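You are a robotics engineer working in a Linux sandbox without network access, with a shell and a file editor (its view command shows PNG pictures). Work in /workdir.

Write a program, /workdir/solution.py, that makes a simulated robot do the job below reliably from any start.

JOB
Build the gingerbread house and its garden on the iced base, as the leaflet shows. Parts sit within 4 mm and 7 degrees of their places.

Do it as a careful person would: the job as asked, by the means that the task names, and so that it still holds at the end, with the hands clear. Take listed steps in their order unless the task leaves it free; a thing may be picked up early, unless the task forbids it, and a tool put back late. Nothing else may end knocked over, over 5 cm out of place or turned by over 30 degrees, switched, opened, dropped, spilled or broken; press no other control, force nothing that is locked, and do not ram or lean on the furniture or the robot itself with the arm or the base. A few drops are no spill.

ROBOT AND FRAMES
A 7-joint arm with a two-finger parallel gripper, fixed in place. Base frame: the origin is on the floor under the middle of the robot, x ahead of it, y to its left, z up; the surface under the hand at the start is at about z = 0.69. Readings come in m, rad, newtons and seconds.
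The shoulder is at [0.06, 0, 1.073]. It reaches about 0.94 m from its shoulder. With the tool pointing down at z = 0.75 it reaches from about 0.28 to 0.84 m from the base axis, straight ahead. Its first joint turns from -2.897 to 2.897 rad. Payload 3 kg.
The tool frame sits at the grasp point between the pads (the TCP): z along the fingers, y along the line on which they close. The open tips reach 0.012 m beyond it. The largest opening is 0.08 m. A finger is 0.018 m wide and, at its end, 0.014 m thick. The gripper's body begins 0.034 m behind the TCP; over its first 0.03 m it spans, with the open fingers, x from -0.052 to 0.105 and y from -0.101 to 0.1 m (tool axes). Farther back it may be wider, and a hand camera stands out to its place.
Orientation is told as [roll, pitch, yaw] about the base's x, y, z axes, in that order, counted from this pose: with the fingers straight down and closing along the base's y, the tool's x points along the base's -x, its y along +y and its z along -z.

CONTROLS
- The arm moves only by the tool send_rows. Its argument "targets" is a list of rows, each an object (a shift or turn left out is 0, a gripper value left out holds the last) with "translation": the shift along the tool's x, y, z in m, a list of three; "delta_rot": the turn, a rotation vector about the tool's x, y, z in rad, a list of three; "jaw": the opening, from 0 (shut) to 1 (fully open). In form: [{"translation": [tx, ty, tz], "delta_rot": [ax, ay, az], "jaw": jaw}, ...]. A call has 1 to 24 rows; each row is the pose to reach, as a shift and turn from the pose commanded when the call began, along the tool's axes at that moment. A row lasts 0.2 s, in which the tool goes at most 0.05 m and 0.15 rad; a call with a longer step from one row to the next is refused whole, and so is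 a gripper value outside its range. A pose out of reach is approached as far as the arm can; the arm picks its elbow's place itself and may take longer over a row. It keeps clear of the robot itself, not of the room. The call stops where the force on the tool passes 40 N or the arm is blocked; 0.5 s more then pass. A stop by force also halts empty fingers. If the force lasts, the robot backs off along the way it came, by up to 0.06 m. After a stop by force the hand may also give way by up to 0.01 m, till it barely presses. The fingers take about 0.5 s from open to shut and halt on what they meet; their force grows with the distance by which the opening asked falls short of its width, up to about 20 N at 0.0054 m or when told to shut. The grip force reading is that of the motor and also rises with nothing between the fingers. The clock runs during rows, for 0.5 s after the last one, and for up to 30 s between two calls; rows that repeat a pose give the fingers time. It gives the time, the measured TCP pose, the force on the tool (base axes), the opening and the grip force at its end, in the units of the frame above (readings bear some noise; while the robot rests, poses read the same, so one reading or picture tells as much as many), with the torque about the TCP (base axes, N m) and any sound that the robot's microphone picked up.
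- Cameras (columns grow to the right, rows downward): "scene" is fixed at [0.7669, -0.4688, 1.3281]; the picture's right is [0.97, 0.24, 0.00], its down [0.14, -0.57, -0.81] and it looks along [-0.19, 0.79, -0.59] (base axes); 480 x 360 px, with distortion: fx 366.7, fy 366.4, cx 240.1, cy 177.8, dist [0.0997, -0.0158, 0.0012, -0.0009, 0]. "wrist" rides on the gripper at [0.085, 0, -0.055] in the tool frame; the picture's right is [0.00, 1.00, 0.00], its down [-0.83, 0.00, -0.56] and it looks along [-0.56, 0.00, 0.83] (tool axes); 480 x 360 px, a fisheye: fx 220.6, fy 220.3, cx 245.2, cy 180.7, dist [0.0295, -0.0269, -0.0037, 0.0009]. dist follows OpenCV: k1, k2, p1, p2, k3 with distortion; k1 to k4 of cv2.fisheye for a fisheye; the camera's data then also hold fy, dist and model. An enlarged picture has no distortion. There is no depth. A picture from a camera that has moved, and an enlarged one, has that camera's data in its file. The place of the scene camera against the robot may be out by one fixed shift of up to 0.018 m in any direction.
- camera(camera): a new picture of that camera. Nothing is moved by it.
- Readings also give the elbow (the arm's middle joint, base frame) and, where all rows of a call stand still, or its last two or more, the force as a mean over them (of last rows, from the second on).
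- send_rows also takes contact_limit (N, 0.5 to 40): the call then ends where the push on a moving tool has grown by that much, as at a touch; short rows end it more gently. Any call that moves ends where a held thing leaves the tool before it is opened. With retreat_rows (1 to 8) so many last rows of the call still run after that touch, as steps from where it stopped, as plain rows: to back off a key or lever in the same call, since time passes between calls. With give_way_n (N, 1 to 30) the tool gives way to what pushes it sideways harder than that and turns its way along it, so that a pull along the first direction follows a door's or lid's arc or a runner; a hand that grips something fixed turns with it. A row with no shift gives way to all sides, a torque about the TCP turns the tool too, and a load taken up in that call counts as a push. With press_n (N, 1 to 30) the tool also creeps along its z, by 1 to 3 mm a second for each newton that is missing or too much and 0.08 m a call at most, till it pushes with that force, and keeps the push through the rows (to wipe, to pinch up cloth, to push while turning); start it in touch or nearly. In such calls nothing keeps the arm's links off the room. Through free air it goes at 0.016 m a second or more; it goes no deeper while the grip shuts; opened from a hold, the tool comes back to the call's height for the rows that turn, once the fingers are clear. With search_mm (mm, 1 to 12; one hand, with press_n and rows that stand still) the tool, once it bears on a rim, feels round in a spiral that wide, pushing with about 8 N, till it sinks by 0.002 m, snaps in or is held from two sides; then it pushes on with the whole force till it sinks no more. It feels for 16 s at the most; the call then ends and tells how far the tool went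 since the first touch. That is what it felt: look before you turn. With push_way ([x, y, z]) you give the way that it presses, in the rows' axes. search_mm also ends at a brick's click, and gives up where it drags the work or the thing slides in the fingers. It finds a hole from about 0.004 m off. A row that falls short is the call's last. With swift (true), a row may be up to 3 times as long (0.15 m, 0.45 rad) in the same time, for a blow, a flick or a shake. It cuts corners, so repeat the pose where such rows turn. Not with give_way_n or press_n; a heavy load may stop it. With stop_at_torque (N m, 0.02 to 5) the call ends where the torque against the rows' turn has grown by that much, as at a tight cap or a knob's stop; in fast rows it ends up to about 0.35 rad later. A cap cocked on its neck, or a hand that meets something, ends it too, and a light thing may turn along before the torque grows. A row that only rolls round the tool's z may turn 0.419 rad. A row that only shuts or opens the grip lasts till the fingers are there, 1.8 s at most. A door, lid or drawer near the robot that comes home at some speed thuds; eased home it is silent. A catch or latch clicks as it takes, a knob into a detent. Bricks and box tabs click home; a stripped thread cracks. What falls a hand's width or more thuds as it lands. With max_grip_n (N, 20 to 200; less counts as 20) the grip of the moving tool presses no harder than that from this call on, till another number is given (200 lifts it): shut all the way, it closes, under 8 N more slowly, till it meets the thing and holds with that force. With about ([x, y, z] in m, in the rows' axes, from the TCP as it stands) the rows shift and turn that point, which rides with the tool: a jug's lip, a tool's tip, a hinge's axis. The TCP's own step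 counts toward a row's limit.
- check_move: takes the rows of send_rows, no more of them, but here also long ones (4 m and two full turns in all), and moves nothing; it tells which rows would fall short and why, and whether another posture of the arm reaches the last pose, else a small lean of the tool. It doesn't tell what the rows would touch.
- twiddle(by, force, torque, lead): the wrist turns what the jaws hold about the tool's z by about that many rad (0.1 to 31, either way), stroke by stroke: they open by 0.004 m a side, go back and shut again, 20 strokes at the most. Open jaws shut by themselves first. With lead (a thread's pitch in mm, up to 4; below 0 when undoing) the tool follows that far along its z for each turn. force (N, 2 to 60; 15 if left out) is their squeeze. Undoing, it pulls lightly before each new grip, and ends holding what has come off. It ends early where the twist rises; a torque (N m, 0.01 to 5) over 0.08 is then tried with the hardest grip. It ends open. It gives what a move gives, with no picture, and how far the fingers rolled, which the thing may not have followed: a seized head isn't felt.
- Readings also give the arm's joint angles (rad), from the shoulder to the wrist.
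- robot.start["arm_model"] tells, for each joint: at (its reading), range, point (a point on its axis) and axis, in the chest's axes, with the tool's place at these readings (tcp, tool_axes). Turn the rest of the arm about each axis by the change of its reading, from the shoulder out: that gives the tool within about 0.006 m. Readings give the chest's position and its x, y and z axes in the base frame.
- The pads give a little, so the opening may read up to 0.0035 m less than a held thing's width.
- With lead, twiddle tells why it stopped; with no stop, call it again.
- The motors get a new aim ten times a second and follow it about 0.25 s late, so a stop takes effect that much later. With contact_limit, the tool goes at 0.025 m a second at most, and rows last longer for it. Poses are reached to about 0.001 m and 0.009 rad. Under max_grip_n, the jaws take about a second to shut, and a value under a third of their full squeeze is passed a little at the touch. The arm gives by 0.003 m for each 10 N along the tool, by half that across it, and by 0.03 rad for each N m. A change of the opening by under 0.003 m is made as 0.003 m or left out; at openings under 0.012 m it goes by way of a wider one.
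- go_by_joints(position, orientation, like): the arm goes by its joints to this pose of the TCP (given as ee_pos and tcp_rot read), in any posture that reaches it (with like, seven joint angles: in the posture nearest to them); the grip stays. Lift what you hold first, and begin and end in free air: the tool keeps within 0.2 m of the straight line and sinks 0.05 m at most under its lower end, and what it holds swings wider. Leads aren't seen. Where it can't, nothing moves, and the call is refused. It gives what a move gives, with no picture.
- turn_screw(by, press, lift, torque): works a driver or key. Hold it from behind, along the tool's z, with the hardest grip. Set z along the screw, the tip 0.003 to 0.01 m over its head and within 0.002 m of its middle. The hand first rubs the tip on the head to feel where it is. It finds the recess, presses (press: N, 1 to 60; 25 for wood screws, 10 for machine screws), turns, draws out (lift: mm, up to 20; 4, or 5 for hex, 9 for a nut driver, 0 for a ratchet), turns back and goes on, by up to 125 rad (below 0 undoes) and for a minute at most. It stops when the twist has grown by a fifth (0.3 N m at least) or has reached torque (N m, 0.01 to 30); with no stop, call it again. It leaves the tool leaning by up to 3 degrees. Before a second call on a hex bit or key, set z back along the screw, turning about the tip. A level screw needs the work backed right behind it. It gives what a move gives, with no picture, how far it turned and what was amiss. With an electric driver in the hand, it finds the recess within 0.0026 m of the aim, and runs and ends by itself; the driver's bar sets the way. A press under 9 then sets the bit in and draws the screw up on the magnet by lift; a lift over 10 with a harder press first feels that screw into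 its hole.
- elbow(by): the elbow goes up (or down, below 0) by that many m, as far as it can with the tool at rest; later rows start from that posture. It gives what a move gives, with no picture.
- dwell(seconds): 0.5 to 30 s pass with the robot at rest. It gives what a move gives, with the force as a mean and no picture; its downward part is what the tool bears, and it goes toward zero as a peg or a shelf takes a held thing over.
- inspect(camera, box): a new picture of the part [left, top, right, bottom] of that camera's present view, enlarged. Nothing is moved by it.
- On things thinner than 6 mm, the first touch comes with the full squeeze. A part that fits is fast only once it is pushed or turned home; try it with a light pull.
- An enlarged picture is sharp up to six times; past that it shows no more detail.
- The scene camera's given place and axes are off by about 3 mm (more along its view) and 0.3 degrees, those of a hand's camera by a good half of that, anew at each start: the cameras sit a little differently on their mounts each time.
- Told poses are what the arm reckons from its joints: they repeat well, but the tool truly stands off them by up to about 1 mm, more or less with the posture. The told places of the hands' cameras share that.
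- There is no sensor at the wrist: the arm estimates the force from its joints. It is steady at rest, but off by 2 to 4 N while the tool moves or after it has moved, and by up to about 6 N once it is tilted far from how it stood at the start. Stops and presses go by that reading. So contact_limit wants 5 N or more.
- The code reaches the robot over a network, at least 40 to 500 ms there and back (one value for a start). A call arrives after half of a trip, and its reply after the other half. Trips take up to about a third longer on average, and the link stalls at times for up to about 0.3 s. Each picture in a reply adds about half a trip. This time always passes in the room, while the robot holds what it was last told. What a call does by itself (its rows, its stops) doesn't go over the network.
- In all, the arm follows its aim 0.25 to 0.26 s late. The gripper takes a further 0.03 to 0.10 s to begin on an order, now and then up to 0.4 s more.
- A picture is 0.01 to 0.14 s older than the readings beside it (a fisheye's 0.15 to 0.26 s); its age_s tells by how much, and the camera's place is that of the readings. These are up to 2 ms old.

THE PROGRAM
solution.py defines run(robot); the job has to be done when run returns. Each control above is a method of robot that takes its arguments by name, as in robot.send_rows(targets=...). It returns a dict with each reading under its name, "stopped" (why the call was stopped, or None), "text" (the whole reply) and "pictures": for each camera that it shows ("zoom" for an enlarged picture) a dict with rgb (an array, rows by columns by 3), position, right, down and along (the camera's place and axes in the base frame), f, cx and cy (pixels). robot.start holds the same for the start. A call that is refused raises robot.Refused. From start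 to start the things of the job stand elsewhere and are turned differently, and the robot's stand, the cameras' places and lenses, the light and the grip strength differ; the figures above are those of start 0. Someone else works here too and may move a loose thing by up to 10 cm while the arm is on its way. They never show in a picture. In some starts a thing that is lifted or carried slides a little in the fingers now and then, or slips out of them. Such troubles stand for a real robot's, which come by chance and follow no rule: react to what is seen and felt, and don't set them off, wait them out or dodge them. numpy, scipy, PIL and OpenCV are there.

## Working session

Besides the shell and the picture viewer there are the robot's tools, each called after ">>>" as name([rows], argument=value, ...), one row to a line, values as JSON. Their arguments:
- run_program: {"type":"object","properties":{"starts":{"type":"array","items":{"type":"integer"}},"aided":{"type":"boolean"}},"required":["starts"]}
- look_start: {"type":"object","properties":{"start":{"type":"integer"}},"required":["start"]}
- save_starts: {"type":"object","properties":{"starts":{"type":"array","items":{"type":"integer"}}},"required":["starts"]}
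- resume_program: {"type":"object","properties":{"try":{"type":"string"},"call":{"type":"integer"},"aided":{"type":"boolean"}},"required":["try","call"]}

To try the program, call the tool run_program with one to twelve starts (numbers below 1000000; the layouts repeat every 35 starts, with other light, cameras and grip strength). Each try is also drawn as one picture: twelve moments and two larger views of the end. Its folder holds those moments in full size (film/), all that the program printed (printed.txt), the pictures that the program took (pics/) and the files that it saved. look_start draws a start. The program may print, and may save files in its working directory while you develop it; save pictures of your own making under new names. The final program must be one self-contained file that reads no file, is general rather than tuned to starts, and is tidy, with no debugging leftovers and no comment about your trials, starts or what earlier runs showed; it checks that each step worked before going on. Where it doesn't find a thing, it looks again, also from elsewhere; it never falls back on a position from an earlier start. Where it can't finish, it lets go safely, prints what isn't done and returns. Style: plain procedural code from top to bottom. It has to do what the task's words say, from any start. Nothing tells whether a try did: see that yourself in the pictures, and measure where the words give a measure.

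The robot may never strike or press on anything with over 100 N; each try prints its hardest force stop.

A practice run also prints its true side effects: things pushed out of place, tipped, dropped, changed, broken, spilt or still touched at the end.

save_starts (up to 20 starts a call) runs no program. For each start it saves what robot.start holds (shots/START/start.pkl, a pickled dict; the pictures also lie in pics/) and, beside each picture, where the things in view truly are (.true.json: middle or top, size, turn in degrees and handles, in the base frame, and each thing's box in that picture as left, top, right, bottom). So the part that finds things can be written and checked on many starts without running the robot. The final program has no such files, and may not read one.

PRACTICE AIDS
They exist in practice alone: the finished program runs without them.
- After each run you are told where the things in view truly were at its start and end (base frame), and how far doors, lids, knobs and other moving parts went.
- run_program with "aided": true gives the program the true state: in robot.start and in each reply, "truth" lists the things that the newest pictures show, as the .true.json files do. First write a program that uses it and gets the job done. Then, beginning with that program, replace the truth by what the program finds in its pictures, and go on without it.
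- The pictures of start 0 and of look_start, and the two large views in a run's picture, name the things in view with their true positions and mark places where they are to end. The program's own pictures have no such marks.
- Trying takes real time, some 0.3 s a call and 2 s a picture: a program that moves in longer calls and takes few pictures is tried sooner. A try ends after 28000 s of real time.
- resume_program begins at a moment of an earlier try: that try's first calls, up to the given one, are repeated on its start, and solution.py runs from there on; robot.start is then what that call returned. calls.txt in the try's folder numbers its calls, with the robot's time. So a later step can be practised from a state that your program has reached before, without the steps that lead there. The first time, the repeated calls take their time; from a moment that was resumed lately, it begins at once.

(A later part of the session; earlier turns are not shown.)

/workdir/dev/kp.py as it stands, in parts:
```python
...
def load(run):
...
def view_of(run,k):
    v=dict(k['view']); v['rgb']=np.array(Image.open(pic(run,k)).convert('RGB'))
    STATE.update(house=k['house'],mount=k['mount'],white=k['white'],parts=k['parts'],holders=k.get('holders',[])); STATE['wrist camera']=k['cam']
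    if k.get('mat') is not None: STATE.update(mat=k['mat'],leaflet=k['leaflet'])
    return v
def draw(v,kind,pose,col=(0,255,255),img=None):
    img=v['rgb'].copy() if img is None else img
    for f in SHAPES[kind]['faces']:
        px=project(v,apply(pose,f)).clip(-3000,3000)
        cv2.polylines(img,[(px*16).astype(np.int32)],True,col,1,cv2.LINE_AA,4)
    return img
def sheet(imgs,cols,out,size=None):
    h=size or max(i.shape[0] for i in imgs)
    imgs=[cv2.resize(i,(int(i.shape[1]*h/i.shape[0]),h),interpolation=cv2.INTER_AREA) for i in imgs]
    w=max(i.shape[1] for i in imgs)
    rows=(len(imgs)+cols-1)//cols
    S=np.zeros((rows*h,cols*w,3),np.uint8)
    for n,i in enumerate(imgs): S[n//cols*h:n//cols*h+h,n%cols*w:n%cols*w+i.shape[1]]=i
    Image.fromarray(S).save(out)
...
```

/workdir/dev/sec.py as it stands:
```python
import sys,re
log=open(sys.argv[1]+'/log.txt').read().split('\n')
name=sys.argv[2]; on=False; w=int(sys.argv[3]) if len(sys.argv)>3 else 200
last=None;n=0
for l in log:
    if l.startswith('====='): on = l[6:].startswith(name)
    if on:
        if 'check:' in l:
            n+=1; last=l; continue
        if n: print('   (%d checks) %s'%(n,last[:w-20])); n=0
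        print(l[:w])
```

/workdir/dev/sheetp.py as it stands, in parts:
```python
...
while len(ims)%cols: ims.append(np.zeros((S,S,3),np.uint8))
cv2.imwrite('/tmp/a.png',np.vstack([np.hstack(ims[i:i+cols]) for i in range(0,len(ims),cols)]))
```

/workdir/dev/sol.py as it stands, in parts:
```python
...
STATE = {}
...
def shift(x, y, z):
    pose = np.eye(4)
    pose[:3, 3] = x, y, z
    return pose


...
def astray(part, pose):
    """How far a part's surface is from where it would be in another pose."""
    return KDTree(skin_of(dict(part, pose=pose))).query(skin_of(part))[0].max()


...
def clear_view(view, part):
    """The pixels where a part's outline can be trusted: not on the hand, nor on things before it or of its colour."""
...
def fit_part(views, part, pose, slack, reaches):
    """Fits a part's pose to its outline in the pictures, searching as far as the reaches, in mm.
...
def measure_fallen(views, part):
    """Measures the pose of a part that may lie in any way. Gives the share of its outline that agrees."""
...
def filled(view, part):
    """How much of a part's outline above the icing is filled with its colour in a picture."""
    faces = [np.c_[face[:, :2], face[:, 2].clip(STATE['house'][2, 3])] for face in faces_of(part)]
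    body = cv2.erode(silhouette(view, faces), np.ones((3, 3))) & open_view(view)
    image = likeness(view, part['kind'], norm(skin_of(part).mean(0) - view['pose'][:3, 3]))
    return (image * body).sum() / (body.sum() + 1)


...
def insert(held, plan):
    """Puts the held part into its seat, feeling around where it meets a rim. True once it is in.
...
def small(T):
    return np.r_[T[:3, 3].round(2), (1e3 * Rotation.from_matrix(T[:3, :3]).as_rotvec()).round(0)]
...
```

>>> run_program(starts=[21])

```text
start 21: the program ran to its end; ended at 1400 s after 843 calls; force stops 0; side effects: none; picture: runs/025_start21/film.png
truly, at the start (base frame, m): heart gable middle [0.332, 0.579, 0.762], turned -45.0 degrees; window gable middle [0.363, 0.441, 0.762], turned -45.0 degrees; house wall middle [0.236, 0.484, 0.736], turned -45.0 degrees; fence piece middle [0.187, 0.434, 0.724], turned -45.0 degrees; tree foot middle [0.717, 0.208, 0.736], turned -45.0 degrees; house wall middle [0.303, 0.381, 0.736], turned -45.0 degrees; fence piece middle [0.257, 0.335, 0.724], turned -45.0 degrees; tree foot middle [0.781, 0.144, 0.736], turned -45.0 degrees; chocolate door middle [0.434, 0.498, 0.731], turned -45.0 degrees; tree top middle [0.671, 0.162, 0.739], turned -45.0 degrees; candy post middle [0.841, 0.084, 0.737], turned -45.0 degrees; roof panel middle [0.593, 0.077, 0.714], turned -45.0 degrees; tree top middle [0.735, 0.098, 0.739], turned -45.0 degrees; candy post middle [0.795, 0.038, 0.737], turned -45.0 degrees; roof panel middle [0.675, -0.004, 0.714], turned -45.0 degrees; red gumdrop middle [0.445, 0.063, 0.716], turned -45.0 degrees
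truly, at the end (base frame, m): heart gable middle [0.533, 0.307, 0.767], turned -45.0 degrees; window gable middle [0.47, 0.243, 0.767], turned -45.0 degrees; fence piece middle [0.481, 0.128, 0.729], turned -45.0 degrees; tree foot middle [0.583, 0.215, 0.741], turned -45.0 degrees; house wall middle [0.532, 0.244, 0.741], turned -135.0 degrees; fence piece middle [0.354, 0.255, 0.729], turned -45.0 degrees; tree foot middle [0.441, 0.357, 0.741], turned -45.0 degrees; chocolate door middle [0.462, 0.236, 0.736], turned -45.0 degrees; tree top middle [0.583, 0.215, 0.757], turned -135.0 degrees; candy post middle [0.444, 0.166, 0.742], turned 16.0 degrees; roof panel middle [0.528, 0.248, 0.805], turned -45.0 degrees; tree top middle [0.441, 0.356, 0.757], turned -136.0 degrees; candy post middle [0.392, 0.217, 0.742], turned -56.0 degrees; roof panel middle [0.474, 0.302, 0.805], turned -45.0 degrees; red gumdrop middle [0.388, 0.297, 0.721], turned -142.0 degrees; yellow gumdrop middle [0.438, 0.212, 0.721], turned -166.0 degrees
The house and its garden are built.
```

```bash
cd /workdir; cat src/e_find.py
```

```text
# ---------------------------------------------------------------- finding the parts

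STANDING, LYING, LEANING = (5, 5, 0, 0, 0, 200), (4, 4, 3, 80, 80, 150), (4, 4, 4, 100, 100, 100)


def has_colour(view, colour):
    """How much each pixel has a colour, from 0 to 1."""
    if colour not in view:
        logs = np.log((cv2.GaussianBlur(view['rgb'], (0, 0), .6) + 8.) / (STATE['white'][view['camera']] + 8.))
        features = logs[..., 0] - logs[..., 1], logs[..., 2] - logs[..., 1], logs.max(2)
        depth = np.min([np.minimum(f - low, high - f) for f, (low, high) in zip(features, COLOURS[colour])], 0)
        view[colour] = (depth / .14 + .5).clip(0, 1).astype(np.float32)
    return view[colour]


def likeness(view, kind, distance):
    """How much each pixel has the colour of a kind of thing, with stripes and lines of icing filled in.

    Dark seams are not taken for chocolate.
    """
    def disc(radius):
        return cv2.getStructuringElement(cv2.MORPH_ELLIPSE, [2 * int(radius * view['f'] / distance) + 3] * 2)

    def filled_in(image, radius):
        return cv2.morphologyEx(image, cv2.MORPH_CLOSE, disc(radius))

    image = has_colour(view, COLOUR_OF[kind])
    if kind == 'door':
        image = cv2.morphologyEx(image, cv2.MORPH_OPEN, disc(.3))
    if kind == 'lying post':
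        stripes = [filled_in(has_colour(view, colour), 6) for colour in ('pale green', 'white')]
        image = np.maximum(image, np.minimum(*stripes))
    return filled_in(image, 5 if kind in ('ridge stick', 'door') else 1.6)


def silhouette(view, faces):
    mask = np.zeros(view['rgb'].shape[:2], np.uint8)
    ends = np.cumsum([len(face) for face in faces])[:-1]
    for pixels in np.split(project(view, np.vstack(faces)).clip(-3000, 3000), ends):
        cv2.fillPoly(mask, [(pixels * 16).astype(np.int32)], 1, shift=4)
    return mask


def open_view(view):
    """The pixels of a picture that neither the hand nor the rim of the lens covers."""
    if 'open' not in view:
        mask = (cv2.blur(view['rgb'].max(2), (7, 7)) > 15).astype(np.uint8)
        for box in hand_boxes(view['gap'])[:5 if view['camera'] == 'wrist' else None]:
            corners = box_corners(box)
            lines = np.linspace(corners[:, None], corners[None], 7).reshape(-1, 3)
            pixels = project(view, apply(view['tool'], lines)).clip(-3000, 3000)
            cv2.fillConvexPoly(mask, cv2.convexHull(pixels.astype(np.int32)), 0)
        view['open'] = cv2.erode(mask, np.ones((7, 7)))
    return view['open']


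def covered_by(view, thing):
    return cv2.dilate(silhouette(view, faces_of(thing)), np.ones((3, 3)))


def colour_volume(views, kind, cells):
    """For cells in the house frame, how much the pictures agree on a kind's colour where nothing known explains it."""
    volume = np.zeros(cells.shape[:3], np.float32)
    images = [np.dstack([view['free'] * likeness(view, kind, 250), view['free']]) for view in views]
    for level in range(len(cells)):
        sums = sum(view['nearness'][level][..., None] * sample(image, view['pixels'][level])
                   for view, image in zip(views, images))
        volume[level] = (sums[..., 0] / np.maximum(sums[..., 1], .4)) ** 2
    return volume


def vacant(cells):
    """Which cells in the house frame are not within the base, the walls of the house or a known thing."""
    solids = [(np.eye(4), (PLATE_X[0], PLATE_Y[0], MAT), (PLATE_X[1], PLATE_Y[1], 0))]
    if sum(part['place'] is not None for part in STATE['parts']) >= 4:
        solids.append((np.eye(4), (-48, -49, 0), (48, 49, 100)))
    for part in STATE['parts']:
        body = SHAPES[part['kind']]['edges']
        solids.append((inv(part['pose']) @ STATE['house'], body.min(0), body.max(0)))
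    empty = np.ones(cells.shape[:3], bool)
    for pose, low, high in solids:
        local = apply(pose.astype(np.float32), cells)
        empty &= ((local < low) | (local > high)).any(-1)
    return empty


def rests(kind, fallen):
    """The ways in which a kind rests in the house frame: upright on the mat, or else in all ways that it may land."""
    if not fallen:
        return [shift(0, 0, MAT)]
    sides = [np.eye(4)] if kind in ('roof panel', 'ridge stick') else [turn('x', 90), np.eye(4)]
    sides += [turn('y', 90)] if kind in ('wall', 'door', 'fence') else []
    sides = [side @ shift(*-SHAPES[guise(kind, True)]['within'].mean(0)) for side in sides]
    return [shift(0, 0, floor - apply(side, SHAPES[kind]['skin'])[:, 2].min()) @ side
            for side in sides for floor in (MAT, 0, MAT + 6)[:3 if side is sides[0] else 2]]


def candidates(volume, cells, kind, rest):
    """The places where a part that rests in some way fits the colour volume best, as (score, pose)."""
    templates, floor = [], cells[0, 0, 0]
    for name in ('within', 'around'):
        points = apply(rest, SHAPES[guise(kind, rest[2, 2] < .5)][name]) - [0, 0, floor[2]]
        if np.ptp(points[:, 2]) > 20:
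            points = points[(abs((points[:, 2] + 3) % 6 - 3) <= 1.5) & (points[:, 2] > 8)]
        templates.append(points[::len(points) // 150 + 1])
    core = templates[0][norm(templates[0][:, :2], axis=1) < 9]
    column = volume.take(np.unique((core[:, 2] / 6).round().astype(int)), 0, mode='clip').mean(0)
    seeds = np.argwhere(cv2.dilate(column, np.ones((5, 5))) > .3)
    scores = []
    for yaw in range(0, 180 if rest[2, 2] > .5 else 360, 5):
        means = []
        for points in templates:
            x, y, z = (apply(turn('z', yaw), points) / [3, 3, 6]).round().astype(int).T
            means.append(volume.take(np.ravel_multi_index((z.clip(0), seeds[:, :1] + y, seeds[:, 1:] + x), volume.shape,
                                                          mode='clip')).mean(1))
        scores.append(means[0] - means[1])
    best, yaws, found = np.max(scores, 0), 5 * np.argmax(scores, 0), []
    while len(found) < 4 and best.max(initial=0) > .2:
        i = best.argmax()
        found.append((best[i], STATE['house'] @ shift(*cells[0][tuple(seeds[i])][:2], 0) @ turn('z', yaws[i]) @ rest))
        best[norm(seeds - seeds[i], axis=1) < 9] = 0
    return found


def find_outline(view, image, pixels, outward, reach, scale):
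    """Where, along the outward lines through the pixels, a contrast ends a stretch of the part's colour.

    The reach is in mm, the scale in pixels for each mm. Also tells on which lines there is such a place.
    """
    step = max(scale / 5, .5)
    steps = step * np.arange(-int(reach * scale / step) - 10, int(reach * scale / step) + 11)
    lines = pixels[:, None] + steps[:, None] * outward[:, None]
    like, logs = sample(image, lines), np.log(sample(view['rgb'], lines) + 8.)
    windows = sliding_window_view(like, 7, axis=1)
    ends = windows[:, :-10].max(2) - .7 * windows[:, 10:].mean(2)
    contrast = norm(logs[:, 10:-6] - logs[:, 6:-10], axis=2)
    steps = steps[8:-8]
    rating = ends * np.minimum(contrast, .8) ** .5 * (1 - .3 * np.abs(steps) / steps[-1]) + contrast / 20
    rows, peak = np.arange(len(lines)), rating.argmax(1)
    near = np.abs(steps - steps[peak, None]) < 3.5 * step
    weight = np.maximum(contrast - (contrast * near).max(1, keepdims=True) / 2, 0) * near + 1e-9
    offset = (weight * steps).sum(1) / weight.sum(1)
    return pixels + offset[:, None] * outward, (ends[rows, peak] > .5) & (contrast[rows, peak] > .1)


def clear_view(view, part):
    """The pixels where a part's outline can be trusted: not on the hand, nor on things before it or of its colour."""
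    def distance(thing):
        return norm(skin_of(thing).mean(0) - view['pose'][:3, 3])

    kind = part['kind']
    faces = [face for other in others_than(part)
             if COLOUR_OF[other['kind']] == COLOUR_OF[kind] or distance(other) < distance(part)
             for face in faces_of(other)]
    if COLOUR_OF[kind] == 'gingerbread':
        corners = base_corners(STATE['house'])[[0, 1, 3, 2, 0]]
        rim = np.vstack([np.linspace(one, other, 9) for one, other in zip(corners, corners[1:])])
        faces += [np.array([one, other, other + [0, 0, MAT], one + [0, 0, MAT]]) for one, other in zip(rim, rim[1:])]
    return open_view(view) & (1 - cv2.dilate(silhouette(view, faces), np.ones((11, 11))) if faces else 1)


def outline_pairs(view, image, mask, model, pose, reach, scale):
    """The points on a part's outline that have an edge near them in a picture, those edges and the ways outward.

    Also gives how many points of the outline show.
    """
    body = silhouette(view, [apply(pose, face) for face in model['faces']]).astype(np.float32)
    body = cv2.GaussianBlur(body, (0, 0), 1.5)
    pixels = project(view, apply(pose, model['edges']))
    slope = np.stack([sample(cv2.Sobel(body, -1, 1 - i, i), pixels[None])[0] for i in (0, 1)], 1)
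    across = (project(view, apply(pose, model['edges'] + model['along'])) - pixels)[:, ::-1] * [1, -1]
    across /= norm(across, axis=1, keepdims=True) + 1e-9
    rise = (slope * across).sum(1)
    shown = (abs(rise) > np.maximum(1, .8 * norm(slope, axis=1))) & (sample(body, pixels[None])[0] < .75)
    shown &= sample(mask, pixels[None])[0] > 0
    outward = -across[shown] * np.sign(rise[shown, None])
    if not shown.any():
        return model['edges'][shown], outward, outward, 0
    edges, good = find_outline(view, image, pixels[shown], outward, reach, scale)
    good &= sample(mask, edges[None])[0] > 0
    return model['edges'][shown][good], edges[good], outward[good], shown.sum()


def fit_part(views, part, pose, slack, reaches):
    """Fits a part's pose to its outline in the pictures, searching as far as the reaches, in mm.

    The slack tells how far it may shift (mm) and turn (mrad) about its middle, along the robot's axes. Also gives
    the share of the visible outline that agrees, and the number of points on that outline.
    """
    kind, values = guise(part['kind'], pose[2, 2] < .8), np.zeros(7)
    model = SHAPES[kind]
    x, y, z = apply(inv(STATE['house']) @ pose, model['edges']).T
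    in_holder = kind in HOLDERS and not part['fallen']
    bare = z > np.where(on_plate(x, y), -1 if part['fallen'] else 0, MAT + 10 if in_holder else -np.inf)
    if not bare.any():
        return pose, 0, 0
    model = dict(model, edges=model['edges'][bare], along=model['along'][bare])
    middle = shift(*apply(pose, model['within'].mean(0)))
    distances = [norm(middle[:3, 3] - view['pose'][:3, 3]) for view in views]
    scales = [view['f'] / distance for view, distance in zip(views, distances)]
    images = [likeness(view, kind, distance) for view, distance in zip(views, distances)]
    masks = [clear_view(view, part) for view in views]

    def trial(values):
        return middle @ nudge(values[:6] * slack) @ inv(middle) @ pose

    def misses(values):
        at, bloat = trial(values), values[6] / 2
        return np.concatenate([((project(view, apply(at, points)) - edges) * outward).sum(1) + bloat
                               for view, (points, edges, outward, _) in zip(views, found)] + [2 * values])

    for reach in reaches:
        found = [outline_pairs(view, image, mask, model, trial(values), reach, scale)
                 for view, image, mask, scale in zip(views, images, masks, scales)]
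        values = least_squares(misses, values, loss='soft_l1', f_scale=max(.7, .5 * np.mean(scales))).x
    agreeing = (np.abs(misses(values)[:-7]) < max(1.5, .8 * np.mean(scales))).sum()
    shown = sum(entry[3] for entry in found)
    return trial(values), agreeing / (shown + 1), shown


def blot_of(view, part, cell):
    """A picture in cells so many mm wide: those with a part's colour, those that could show it, and their pixels."""
    distance = norm(skin_of(part).mean(0) - view['pose'][:3, 3])
    clear, size = clear_view(view, part), cell * view['f'] / distance
    coloured = likeness(view, guise(part['kind'], True), distance) * clear
    clear = clear * (1 - silhouette(view, [face for holder in STATE['holders'] for face in faces_of(holder)]))
    coloured, clear = (cv2.resize(np.float32(image), None, fx=1 / size, fy=1 / size, interpolation=cv2.INTER_AREA)
                       for image in (coloured, clear))
    return np.pad(coloured > .2, 1), np.pad(clear > .8, 1), size


def overlaps(views, blots, points, poses):
    """For many poses of a part, given by points on it, how well its silhouettes and the blots of its colour overlap."""
    body = points @ poses[:, :3, :3].transpose(0, 2, 1) + poses[:, None, :3, 3]
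    x, y, z = np.moveaxis(apply(inv(STATE['house']), body), -1, 0)
    bare, common, either = z > np.where(on_plate(x, y), -1, MAT - 2), 0, 1
    for view, (blot, clear, size) in zip(views, blots):
        cells = (project(view, body) / size + 1).clip(0, np.subtract(blot.shape[::-1], 1)).astype(int)
        cover = np.zeros((len(poses), *blot.shape), bool)
        cover[np.arange(len(poses))[:, None], cells[..., 1] * bare, cells[..., 0]] = True
        common, either = common + (cover & blot).sum((1, 2)), either + (cover & clear | blot).sum((1, 2))
    return common / either * np.minimum(1, bare.mean(1) + .2)


def likely_poses(views, part):
    """Of all the ways in which a fallen part may lie or lean, a few that fit the blots of its colour best."""
    skin, random = SHAPES[part['kind']]['skin'], np.random.default_rng(0)
    cell, centre = max(2.5, np.ptp(skin, axis=0).max() / 22), skin.mean(0)
    points = skin[np.unique((skin / (.8 * cell)).round(), axis=0, return_index=True)[1]] - centre
    blots, expected = [blot_of(view, part, cell) for view in views], apply(part['pose'], centre)

    def misses(point):
        seen = [project(view, point) / size + .5 - np.argwhere(blot).mean(0)[::-1]
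                for view, (blot, _, size) in zip(views, blots) if blot.any()]
        return np.concatenate([*seen, (point - expected) / 30])

    def ranked(poses):
        return np.array(poses)[np.argsort(-overlaps(views, blots, points, np.array(poses)))]

    middle = shift(*least_squares(misses, expected, loss='soft_l1').x)
    swings = 1000 * Rotation.random(2000, random).as_rotvec()
    poses = ranked([middle @ nudge([0, 0, 0, *swing]) for swing in swings])
    poses, found = [part['pose'] @ shift(*centre), *poses[:40]], []
    for spread in (4, 4, 3, 2, 2, 1):
        steps = random.normal(0, spread, (len(poses), 24, 6)) * [1, 1, 1, 40, 40, 40]
        poses = [ranked([pose] + [pose @ nudge(step) for step in row])[0] for pose, row in zip(poses, steps)]
    for pose in ranked(poses) @ shift(*-centre):
        upside_down = part['kind'] in ROUND and pose[2, 2] < -.8
        if len(found) < 8 and not upside_down and all(astray(dict(part, pose=pose), other) > 3 for other in found):
            found.append(pose)
    return found


def search(views, wanted, fallen):
    """Looks for parts of the wanted kinds, the large ones first, and adds them to the known parts."""
    cells = np.stack([grid(np.arange(-480, 480, 3.), np.arange(-270, 190, 3.), MAT + z) for z in range(3, 125, 6)])
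    cells = cells.astype(np.float32)
    for view in views:
        view['pixels'], view['nearness'] = [], []
        for layer in (apply(STATE['house'], layer) for layer in cells):
            view['pixels'].append(np.float16(project(view, layer).clip(-9, 999)))
            view['nearness'].append(np.float16((250 / norm(layer - view['pose'][:3, 3], axis=-1).clip(50)) ** 3))
        view['free'] = open_view(view).astype(np.float32)
        for part in STATE['parts']:
            view['free'] *= 1 - covered_by(view, part)
    if 'mat' not in STATE:
        mat = cv2.erode((colour_volume(views, 'mat', cells[:1])[0] > .5).astype(np.uint8), np.ones((5, 5)))
        STATE['mat'] = cv2.convexHull(cells[0, ..., :2][mat > 0])
    for kind in [kind for kind in KINDS if kind in wanted]:
        rated = []
        for lying in (False, True)[:1 + fallen]:
            volume = colour_volume(views, guise(kind, lying), cells) * (vacant(cells) if fallen else 1)
            for score, pose in [spot for rest in rests(kind, lying) for spot in candidates(volume, cells, kind, rest)]:
                if cv2.pointPolygonTest(STATE['mat'], tuple((inv(STATE['house']) @ pose)[:2, 3]), True) < -15:
                    score /= 1.5 if fallen else 3
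                nearest = sorted(views, key=lambda view: norm(view['pose'][:3, 3] - pose[:3, 3]))[:4]
                slack, reaches = (LYING, (6, 4, 2)) if lying else ((3, 3, 0, 0, 0, 15), (4, 2))
                part = new_part(kind, pose, lying)
                part['pose'], share, _ = fit_part(nearest, part, pose, slack, reaches)
                rated.append((score * share, part, nearest))
        note(kind, sorted([round(r[0], 2) for r in rated])[::-1][:8])
        missing = wanted.count(kind)
        for rating, part, nearest in sorted(rated, key=lambda entry: -entry[0]):
            apart = all(norm(skin_of(part).mean(0) - skin_of(other).mean(0)) > 16 for other in STATE['parts'])
            if missing and rating > (.25 if fallen else .15) and apart:
                missing -= 1
                middle = apply(part['pose'], grid(np.arange(-20, 21.), np.arange(40, 90.), 0)[..., [0, 2, 1]])
                part['pink'] = max(sample(has_colour(view, 'pink'), project(view, middle)).mean() for view in nearest)
                STATE['parts'].append(part)
                for view in views:
                    view['free'] *= 1 - covered_by(view, part)
```

```bash
cd /workdir; python3 dev/sec.py runs/025_start21 'yellow gumdrop' 220; cat dev/kp.py; cat runs/024_start21/pics/652_zoom.json
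```

```text
===== yellow gumdrop 0 990.6
unwind [ 1.68  0.27 -0.88  2.54 -0.04  0.54  2.07] [ 394.  281. 1060.] [2.726, 0.613, -2.047, 2.367, 0.309, 1.169, 1.669]
unwound [ 382.  271. 1073.] [0.693, -0.384, 0.007, 2.47, 0.005, 1.058, -0.787]
   (1 checks)   #617 check: row 2, 3, 4 (row 2: the arm would meet the robot's body; short by 0.022 m and 0.07
plan 2 12.3 [9.7 6.2] 17 [-4.  0. 22.] [139. 401. 724. 200. -24.  -0.] [434. 208. 729.  45. -24.   0.] final
look 1 [0.98] [ -0.42   0.23   0.    -0.     0.   -84.  ]
plan 1 11.5 [9.7 6.2] 17 [-4.  0. 22.] [139. 401. 724. 195. -24.  -0.] [434. 208. 729.  45. -24.   0.] final
there 0.68 86
grip [-0.33 -0.21  0.46 -2.    4.    1.  ] 16.8 [0.356, 0.759, 0.731, 2.449, -0.476, 0.45, -1.925]
carried 16.7 [-0.309, 0.703, 0.846, 2.691, 0.628, -0.562, -1.101]
base [-0.12 -0.86  0.    0.    0.   -0.  ] 196 213
lower (0, 0) [0.6 0.5 7.2] False [0.5, 0.7, 0.8] 16.7
unwind [-0.17  0.59  0.64  2.77  0.32 -0.53 -0.77] [ 425.  199. 1061.] [-1.988, 0.73, 2.407, 2.759, -0.597, 0.625, 0.106]
unwound [ 429.  201. 1073.] [0.49, -0.384, 0.007, 2.468, 0.003, 1.063, -0.785]
base [ 0.24  0.05  0.    0.    0.   -0.  ] 212 213
stands 2 0.92 115 0.4
import pickle,sys,glob,json,numpy as np,cv2
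sys.path.insert(0,'/workdir/dev')
from sol import *
from PIL import Image
def load(run):
    out=[]
    with open(f'/workdir/runs/{run}/keep.pkl','rb') as f:
        while True:
            try: out.append(pickle.load(f))
            except EOFError: break
    for a,b in zip(out[-2::-1],out[::-1]):
        if a['call']==b['call'] and a['label']==b['label']=='look': a['back']=b.get('back',0)+1
    return out
_M={}
def pic(run,k):
    if run not in _M:
        calls=[int(l.split()[0]) for l in open(f'/workdir/runs/{run}/calls.txt') if l.split()[0].isdigit() and l.split()[3] in('camera','inspect')]
        fs=sorted([f for f in glob.glob(f'/workdir/runs/{run}/pics/*.png') if not f.split('/')[-1].startswith('000_')],key=lambda f:int(f.split('/')[-1].split('_')[0]))
        assert len(calls)==len(fs),(len(calls),len(fs))
        _M[run]=dict(zip(calls,fs))
    c=[n for n in _M[run] if n<=k['call']]; return _M[run][c[-1-k.get('back',0)]]
def view_of(run,k):
    v=dict(k['view']); v['rgb']=np.array(Image.open(pic(run,k)).convert('RGB'))
    STATE.update(house=k['house'],mount=k['mount'],white=k['white'],parts=k['parts'],holders=k.get('holders',[])); STATE['wrist camera']=k['cam']
    if k.get('mat') is not None: STATE.update(mat=k['mat'],leaflet=k['leaflet'])
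    return v
def draw(v,kind,pose,col=(0,255,255),img=None):
    img=v['rgb'].copy() if img is None else img
    for f in SHAPES[kind]['faces']:
        px=project(v,apply(pose,f)).clip(-3000,3000)
        cv2.polylines(img,[(px*16).astype(np.int32)],True,col,1,cv2.LINE_AA,4)
    return img
def sheet(imgs,cols,out,size=None):
    h=size or max(i.shape[0] for i in imgs)
    imgs=[cv2.resize(i,(int(i.shape[1]*h/i.shape[0]),h),interpolation=cv2.INTER_AREA) for i in imgs]
    w=max(i.shape[1] for i in imgs)
    rows=(len(imgs)+cols-1)//cols
    S=np.zeros((rows*h,cols*w,3),np.uint8)
    for n,i in enumerate(imgs): S[n//cols*h:n//cols*h+h,n%cols*w:n%cols*w+i.shape[1]]=i
    Image.fromarray(S).save(out)
def label(img,t):
    img=np.ascontiguousarray(img); cv2.putText(img,t,(4,20),0,.6,(0,0,0),3); cv2.putText(img,t,(4,20),0,.6,(255,255,0),1); return img
def rims(v,house,img,col=(255,0,0)):
    for p in project(v,apply(house,base_rims()[0])):
        cv2.circle(img,(int(p[0]*16),int(p[1]*16)),12,col,-1,cv2.LINE_AA,4)
    return img
NAME={'gable':'gable','wall':'house wall','door':'door','fence':'fence','tree foot':'tree foot','tree top':'tree top','roof panel':'roof','ridge stick':'stick','post':'post','red gumdrop':'red gum','yellow gumdrop':'yellow gum','purple gumdrop':'purple gum'}
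def mid(kind):
    b=SHAPES[kind]['skin']; return (b.min(0)+b.max(0))/2
def true_of(k,kind,pose):
    c=apply(pose,mid(kind)); best=None
    for t in k['truth'] or []:
        if NAME[kind] in t['name'] and 'centre' in t:
            d=1000*np.array(t['centre'])-c
            if best is None or norm(d)<norm(best[0]): best=(d,t)
    return best
{"position": [0.4214, 0.1623, 0.9293], "right": [-0.9493, 0.3142, -0.0001], "down": [0.2591, 0.7829, 0.5656], "along": [0.1779, 0.5369, -0.8246], "f": 1144.6, "cx": 235.4, "cy": 666.6, "age_s": 0.197}
```

```bash
cd /workdir; cat src/a_core.py; sed -n 1,155p src/c_arm.py
```

```text
"""Builds the gingerbread house and its garden on the iced base, in the leaflet's order.

Lengths are in mm, angles in degrees. A pose is a 4 x 4 matrix in the robot's base frame. A spot is a pose of the
tool, written as (x, y, z, yaw, tilt, roll). The house frame lies on the icing in the middle of the house, with x to
the right and y to the back.
"""
from functools import cache
from heapq import heapify, heappop, heappush
from itertools import islice, product

import cv2
import numpy as np
from numpy.lib.stride_tricks import sliding_window_view
from numpy.linalg import inv, norm
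from scipy.ndimage import map_coordinates
from scipy.optimize import least_squares
from scipy.spatial import KDTree
from scipy.spatial.transform import Rotation

STATE = {}


# ---------------------------------------------------------------- poses

def shift(x, y, z):
    pose = np.eye(4)
    pose[:3, 3] = x, y, z
    return pose


def turn(axes, degrees):
    pose = np.eye(4)
    pose[:3, :3] = Rotation.from_euler(axes, degrees, degrees=True).as_matrix()
    return pose


def nudge(motion):
    """The pose of a small motion, given as a shift in mm and a turn in mrad."""
    pose = shift(*motion[:3])
    pose[:3, :3] = Rotation.from_rotvec(np.asarray(motion[3:6]) / 1000).as_matrix()
    return pose


def apply(pose, points):
    return np.asarray(points) @ pose[:3, :3].T + pose[:3, 3]


def angle_between(one, other):
    return np.degrees(Rotation.from_matrix(one[:3, :3].T @ other[:3, :3]).magnitude())


def heading(pose):
    return np.degrees(np.arctan2(pose[1, 0], pose[0, 0]))


FINGERS_DOWN = turn('y', 180)
SHOULDER = np.array([60., 0., 1073.])


def bearing(position):
    return np.degrees(np.arctan2(position[1] - SHOULDER[1], position[0] - SHOULDER[0]))


def pose_of(spot):
    return shift(*spot[:3]) @ turn('ZYX', spot[3:]) @ FINGERS_DOWN


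def spot_of(pose):
    """The spot of a pose, with its yaw counted so that the last joint gets there without passing its stop."""
    axes, lowest = pose @ FINGERS_DOWN, bearing(pose[:3, 3]) - 135
    tilt, roll = np.degrees(np.arctan2([-axes[2, 0], axes[2, 1]], [np.hypot(*axes[2, 1:3]), axes[2, 2]]))
    return np.array([*pose[:3, 3], lowest + (heading(axes) - lowest) % 360, tilt, roll])


def moved(spot, offset):
    return spot + np.r_[offset, 0, 0, 0]


def at_height(spot, z):
    return np.r_[spot[:2], z, spot[3:]]


# ---------------------------------------------------------------- moving the arm

def tool():
    reading = STATE['reading']
    return shift(*1000 * np.array(reading['ee_pos'])) @ turn('xyz', np.degrees(reading['tcp_rot'])) @ FINGERS_DOWN


def opening():
    return 1000 * STATE['reading']['width']


def as_rows(poses):
    rows = []
    for pose in poses:
        step = inv(STATE['aim']) @ pose
        rows.append({'translation': (step[:3, 3] / 1000).tolist(),
                     'delta_rot': Rotation.from_matrix(step[:3, :3]).as_rotvec().tolist()})
    return rows


def cut_up(spots, stride, swing):
    """The way through the spots, in steps of at most stride mm and swing degrees."""
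    way = [spots[0]]
    for spot in spots[1:]:
        leg = spot - way[-1]
        count = max(1, int(np.ceil(max(norm(leg[:3]) / stride, norm(leg[3:]) / swing))))
        way += list(np.linspace(way[-1], spot, count + 1)[1:])
    return way[1:]


def go(*spots, stride=44, gap=None, **options):
    """Moves through the spots, with the jaws going to the gap if one is given. False if the tool was stopped.

    Where the arm falls a little short, it is asked to go on from there.
    """
    way, shortfalls = cut_up([spot_of(STATE['aim']), *spots], stride, 7.5), 0
    while way:
        poses = [pose_of(spot) for spot in way[:24]]
        rows = as_rows(poses)
        if gap is not None:
            rows = [dict(row, jaw=min(gap / 80, 1.)) for row in rows]
        STATE['reading'] = STATE['robot'].send_rows(targets=rows, **options)
        misses = [norm(tool()[:3, 3] - pose[:3, 3]) + 3 * angle_between(tool(), pose) for pose in poses]
        if STATE['reading']['stopped'] or misses[-1] > 10 or 'out of reach' in STATE['reading']['text']:
            STATE['aim'], shortfalls = tool(), shortfalls + 1
            if STATE['reading']['stopped'] or min(misses) > 14 or shortfalls > 5:
                return False
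            way = cut_up([spot_of(tool()), *way[np.argmin(misses):]], stride, 7.5)
        else:
            STATE['aim'], way = poses[-1], way[24:]
    return True


def go_up(height, **options):
    return go(moved(spot_of(STATE['aim']), (0, 0, height)), **options)


def set_jaws(gap, rows, **options):
    STATE['reading'] = STATE['robot'].send_rows(targets=[{'jaw': min(gap / 80, 1.)}] * rows, **options)


def reachable(*spots):
    """Asks the robot whether it can pass through the spots from where it stands."""
    way = [spot_of(STATE['aim'])]
    for spot in cut_up([*way, *spots], 600, 80):
        way += [spot] if norm(spot - way[-1]) > 1 else []
    try:
        reply = STATE['robot'].check_move(targets=as_rows([pose_of(spot) for spot in way[1:] or way]))
    except STATE['robot'].Refused:
        return False
    return not reply.get('would fall short')


def posture(spot):
    """With the elbow up: the wrist's distance from the shoulder, and how far the hand is bent down from the forearm.

    The arm is straight at 720 mm and folded up at about 250 mm; the wrist meets its stop at -33 degrees.
    """
    pose = pose_of(spot)
    flange, fingers = apply(pose, [0, 0, -207]) - SHOULDER, pose[:3, 2]
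    across = flange - flange @ fingers * fingers
    wrist = flange - 88 * across / norm(across)
    reach, out = norm(wrist), wrist[:2] / norm(wrist[:2])
    forearm = np.arccos(min(1, (reach ** 2 + 393 ** 2 - 327 ** 2) / (786 * reach))) - np.arcsin(wrist[2] / reach)
    return reach, np.degrees(np.arctan2(-fingers[2], fingers[:2] @ out) - forearm) - 12


def unwind(always=False):
    """Raises the elbow; an arm that has got twisted first goes to a plain posture high above the table."""
    joints = STATE['reading']['joint angles']
    if always or abs(joints[2]) > 1 or abs(joints[4]) > 1.4 or joints[5] < -.1:
        go(at_height(spot_of(STATE['aim']), 1060))
        note('unwind', np.round(joints, 2), tool()[:3, 3].round(), STATE['reading']['joint angles'])
        direction = bearing(tool()[:3, 3])
        position = SHOULDER + apply(turn('z', direction), [420, 0, 0])
        try:
            STATE['reading'] = STATE['robot'].go_by_joints(
                position=(position / 1000).tolist(), orientation=[0, 0, np.radians(direction + 45)],
                like=[np.radians(direction), 0, 0, 2.2, 0, .9, -.8])
            STATE['aim'] = tool()
        except STATE['robot'].Refused:
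            note('REFUSED go_by_joints')
            go(np.r_[position, spot_of(STATE['aim'])[3:]])
        note('unwound', tool()[:3, 3].round(), STATE['reading']['joint angles'])
    STATE['reading'] = STATE['robot'].elbow(by=.3)


# ---------------------------------------------------------------- cameras

def as_view(picture, camera):
    pose = shift(*1000 * np.array(picture['position']))
    pose[:3, :3] = Rotation.from_matrix(np.array([picture['right'], picture['down'], picture['along']]).T).as_matrix()
    return dict(picture, pose=pose, camera=camera, tool=tool(), gap=opening())


def project(view, points):
    """The pixels of points; those behind the camera land far outside the picture."""
    seen = apply(inv(view['pose'] @ STATE['mount'][view['camera']]), points)
    flat = seen[..., :2] / np.maximum(seen[..., 2:], 1e-3)
    radius = norm(flat, axis=-1, keepdims=True) + 1e-9
    if view.get('model') == 'fisheye':
        angle = np.arctan(radius)
        flat = flat / radius * angle * np.polyval([*view['dist'][::-1], 1], angle ** 2)
    elif view.get('dist') is not None:
        flat = flat * np.polyval([view['dist'][1], view['dist'][0], 1], np.minimum(radius, 1) ** 2)
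    return flat * [view['f'], view.get('fy', view['f'])] + [view['cx'], view['cy']]


def sample(image, pixels, outside=0.):
    pixels = pixels.clip(-9, 999).astype(np.float32)
    return cv2.remap(image, pixels[..., 0], pixels[..., 1], cv2.INTER_LINEAR, borderValue=outside)


def photo(camera='wrist'):
    return as_view(STATE['robot'].camera(camera=camera)['pictures'][camera], camera)


def close_up(points):
    """An enlarged picture of the wrist camera that shows the points, or the whole picture if they are out of view."""
    view = as_view(STATE['robot'].start['pictures']['wrist'], 'wrist')
    pixels = project(dict(view, pose=tool() @ STATE['wrist camera']), points)
    middle, half = (pixels.min(0) + pixels.max(0)) / 2, max(40, .55 * np.ptp(pixels, axis=0).max() + 5)
    box = np.r_[middle - half, middle + half].clip(0, [480, 360, 480, 360]).round().astype(int)
    if min(box[2:] - box[:2]) < 30:
        return photo()
    return as_view(STATE['robot'].inspect(camera='wrist', box=box.tolist())['pictures']['zoom'], 'wrist')


def viewpoint(point, yaw, tilt, distance, above=0):
    """The spot from which the wrist camera sees a point at a distance, some degrees above the picture's middle."""
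    pose = pose_of([0, 0, 0, yaw, tilt, 0])
    ahead = apply(pose @ STATE['wrist camera'] @ turn('x', above), [0, 0, distance])
    return spot_of(shift(*(point - ahead)) @ pose)
```

```bash
cd /workdir; cat > dev/t60.py <<'EOF'
import sys; sys.path.insert(0,'/workdir/dev')
from kp import *
K=load('025_start21')
k=[k for k in K if k['label']=='after' and k['kind']=='yellow gumdrop'][0]
v0=view_of('025_start21',k)
def raw(n):
    j=json.load(open(f'/workdir/runs/024_start21/pics/{n}_zoom.json'))
    pose=shift(*1000*np.array(j['position'])); pose[:3,:3]=Rotation.from_matrix(np.array([j['right'],j['down'],j['along']]).T).as_matrix()
    return dict(j,pose=pose,camera='wrist',tool=pose@inv(STATE['wrist camera']),gap=80,rgb=np.array(Image.open(f'/workdir/runs/024_start21/pics/{n}_zoom.png').convert('RGB')))
part=[p for p in STATE['parts'] if p['kind']=='yellow gumdrop'][0]
views=[raw(652),raw(656)]
ims=[]
for fallen in (False,True):
    part['fallen']=fallen
    pose,share,shown=fit_part(views,part,part['pose'],[2,2,2,0,0,0],(5,3,2,1.5))
    print(share,shown,astray(part,pose))
for v in views:
    im=draw(v,part['kind'],part['pose']); ims.append(im); ims.append(np.repeat(clear_view(v,part)[...,None]*255,3,2).astype(np.uint8))
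    print('filled',filled(v,part))
k=[k for k in K if k['label']=='look' and k['kind']=='yellow gumdrop'][0]
view_of('025_start21',k)
part=[p for p in STATE['parts'] if p['kind']=='yellow gumdrop'][0]
views=[raw(n) for n in (616,620,623,626)]
part['fallen']=True
STATE['verbose']=1
p0=part['pose']
print(measure_fallen(views,part), small(inv(p0)@part['pose']), part['pose'].round(2))
ims+=[draw(v,part['kind'],part['pose']) for v in views+[raw(630)]]
sheet(ims,5,'/tmp/a.png',300)
EOF
python3 dev/t60.py
```

```text
0.6923076923076923 116 3.946251446847351
0.6774193548387096 123 3.823888699859182
filled 0.9531781251710267
filled 0.9581444799868767
look 4 [0.0, 0.89, 0.84, 0.87, 0.78, 0.6, 0.72, 0.83, 0.84]
0.8936170212765957 [ -44.72  -32.86    0.01    1.      1.   1866.  ] [[ -0.93   0.37  -0.   172.2 ]
 [ -0.37  -0.93   0.   358.45]
 [  0.     0.     1.   701.59]
 [  0.     0.     0.     1.  ]]
```

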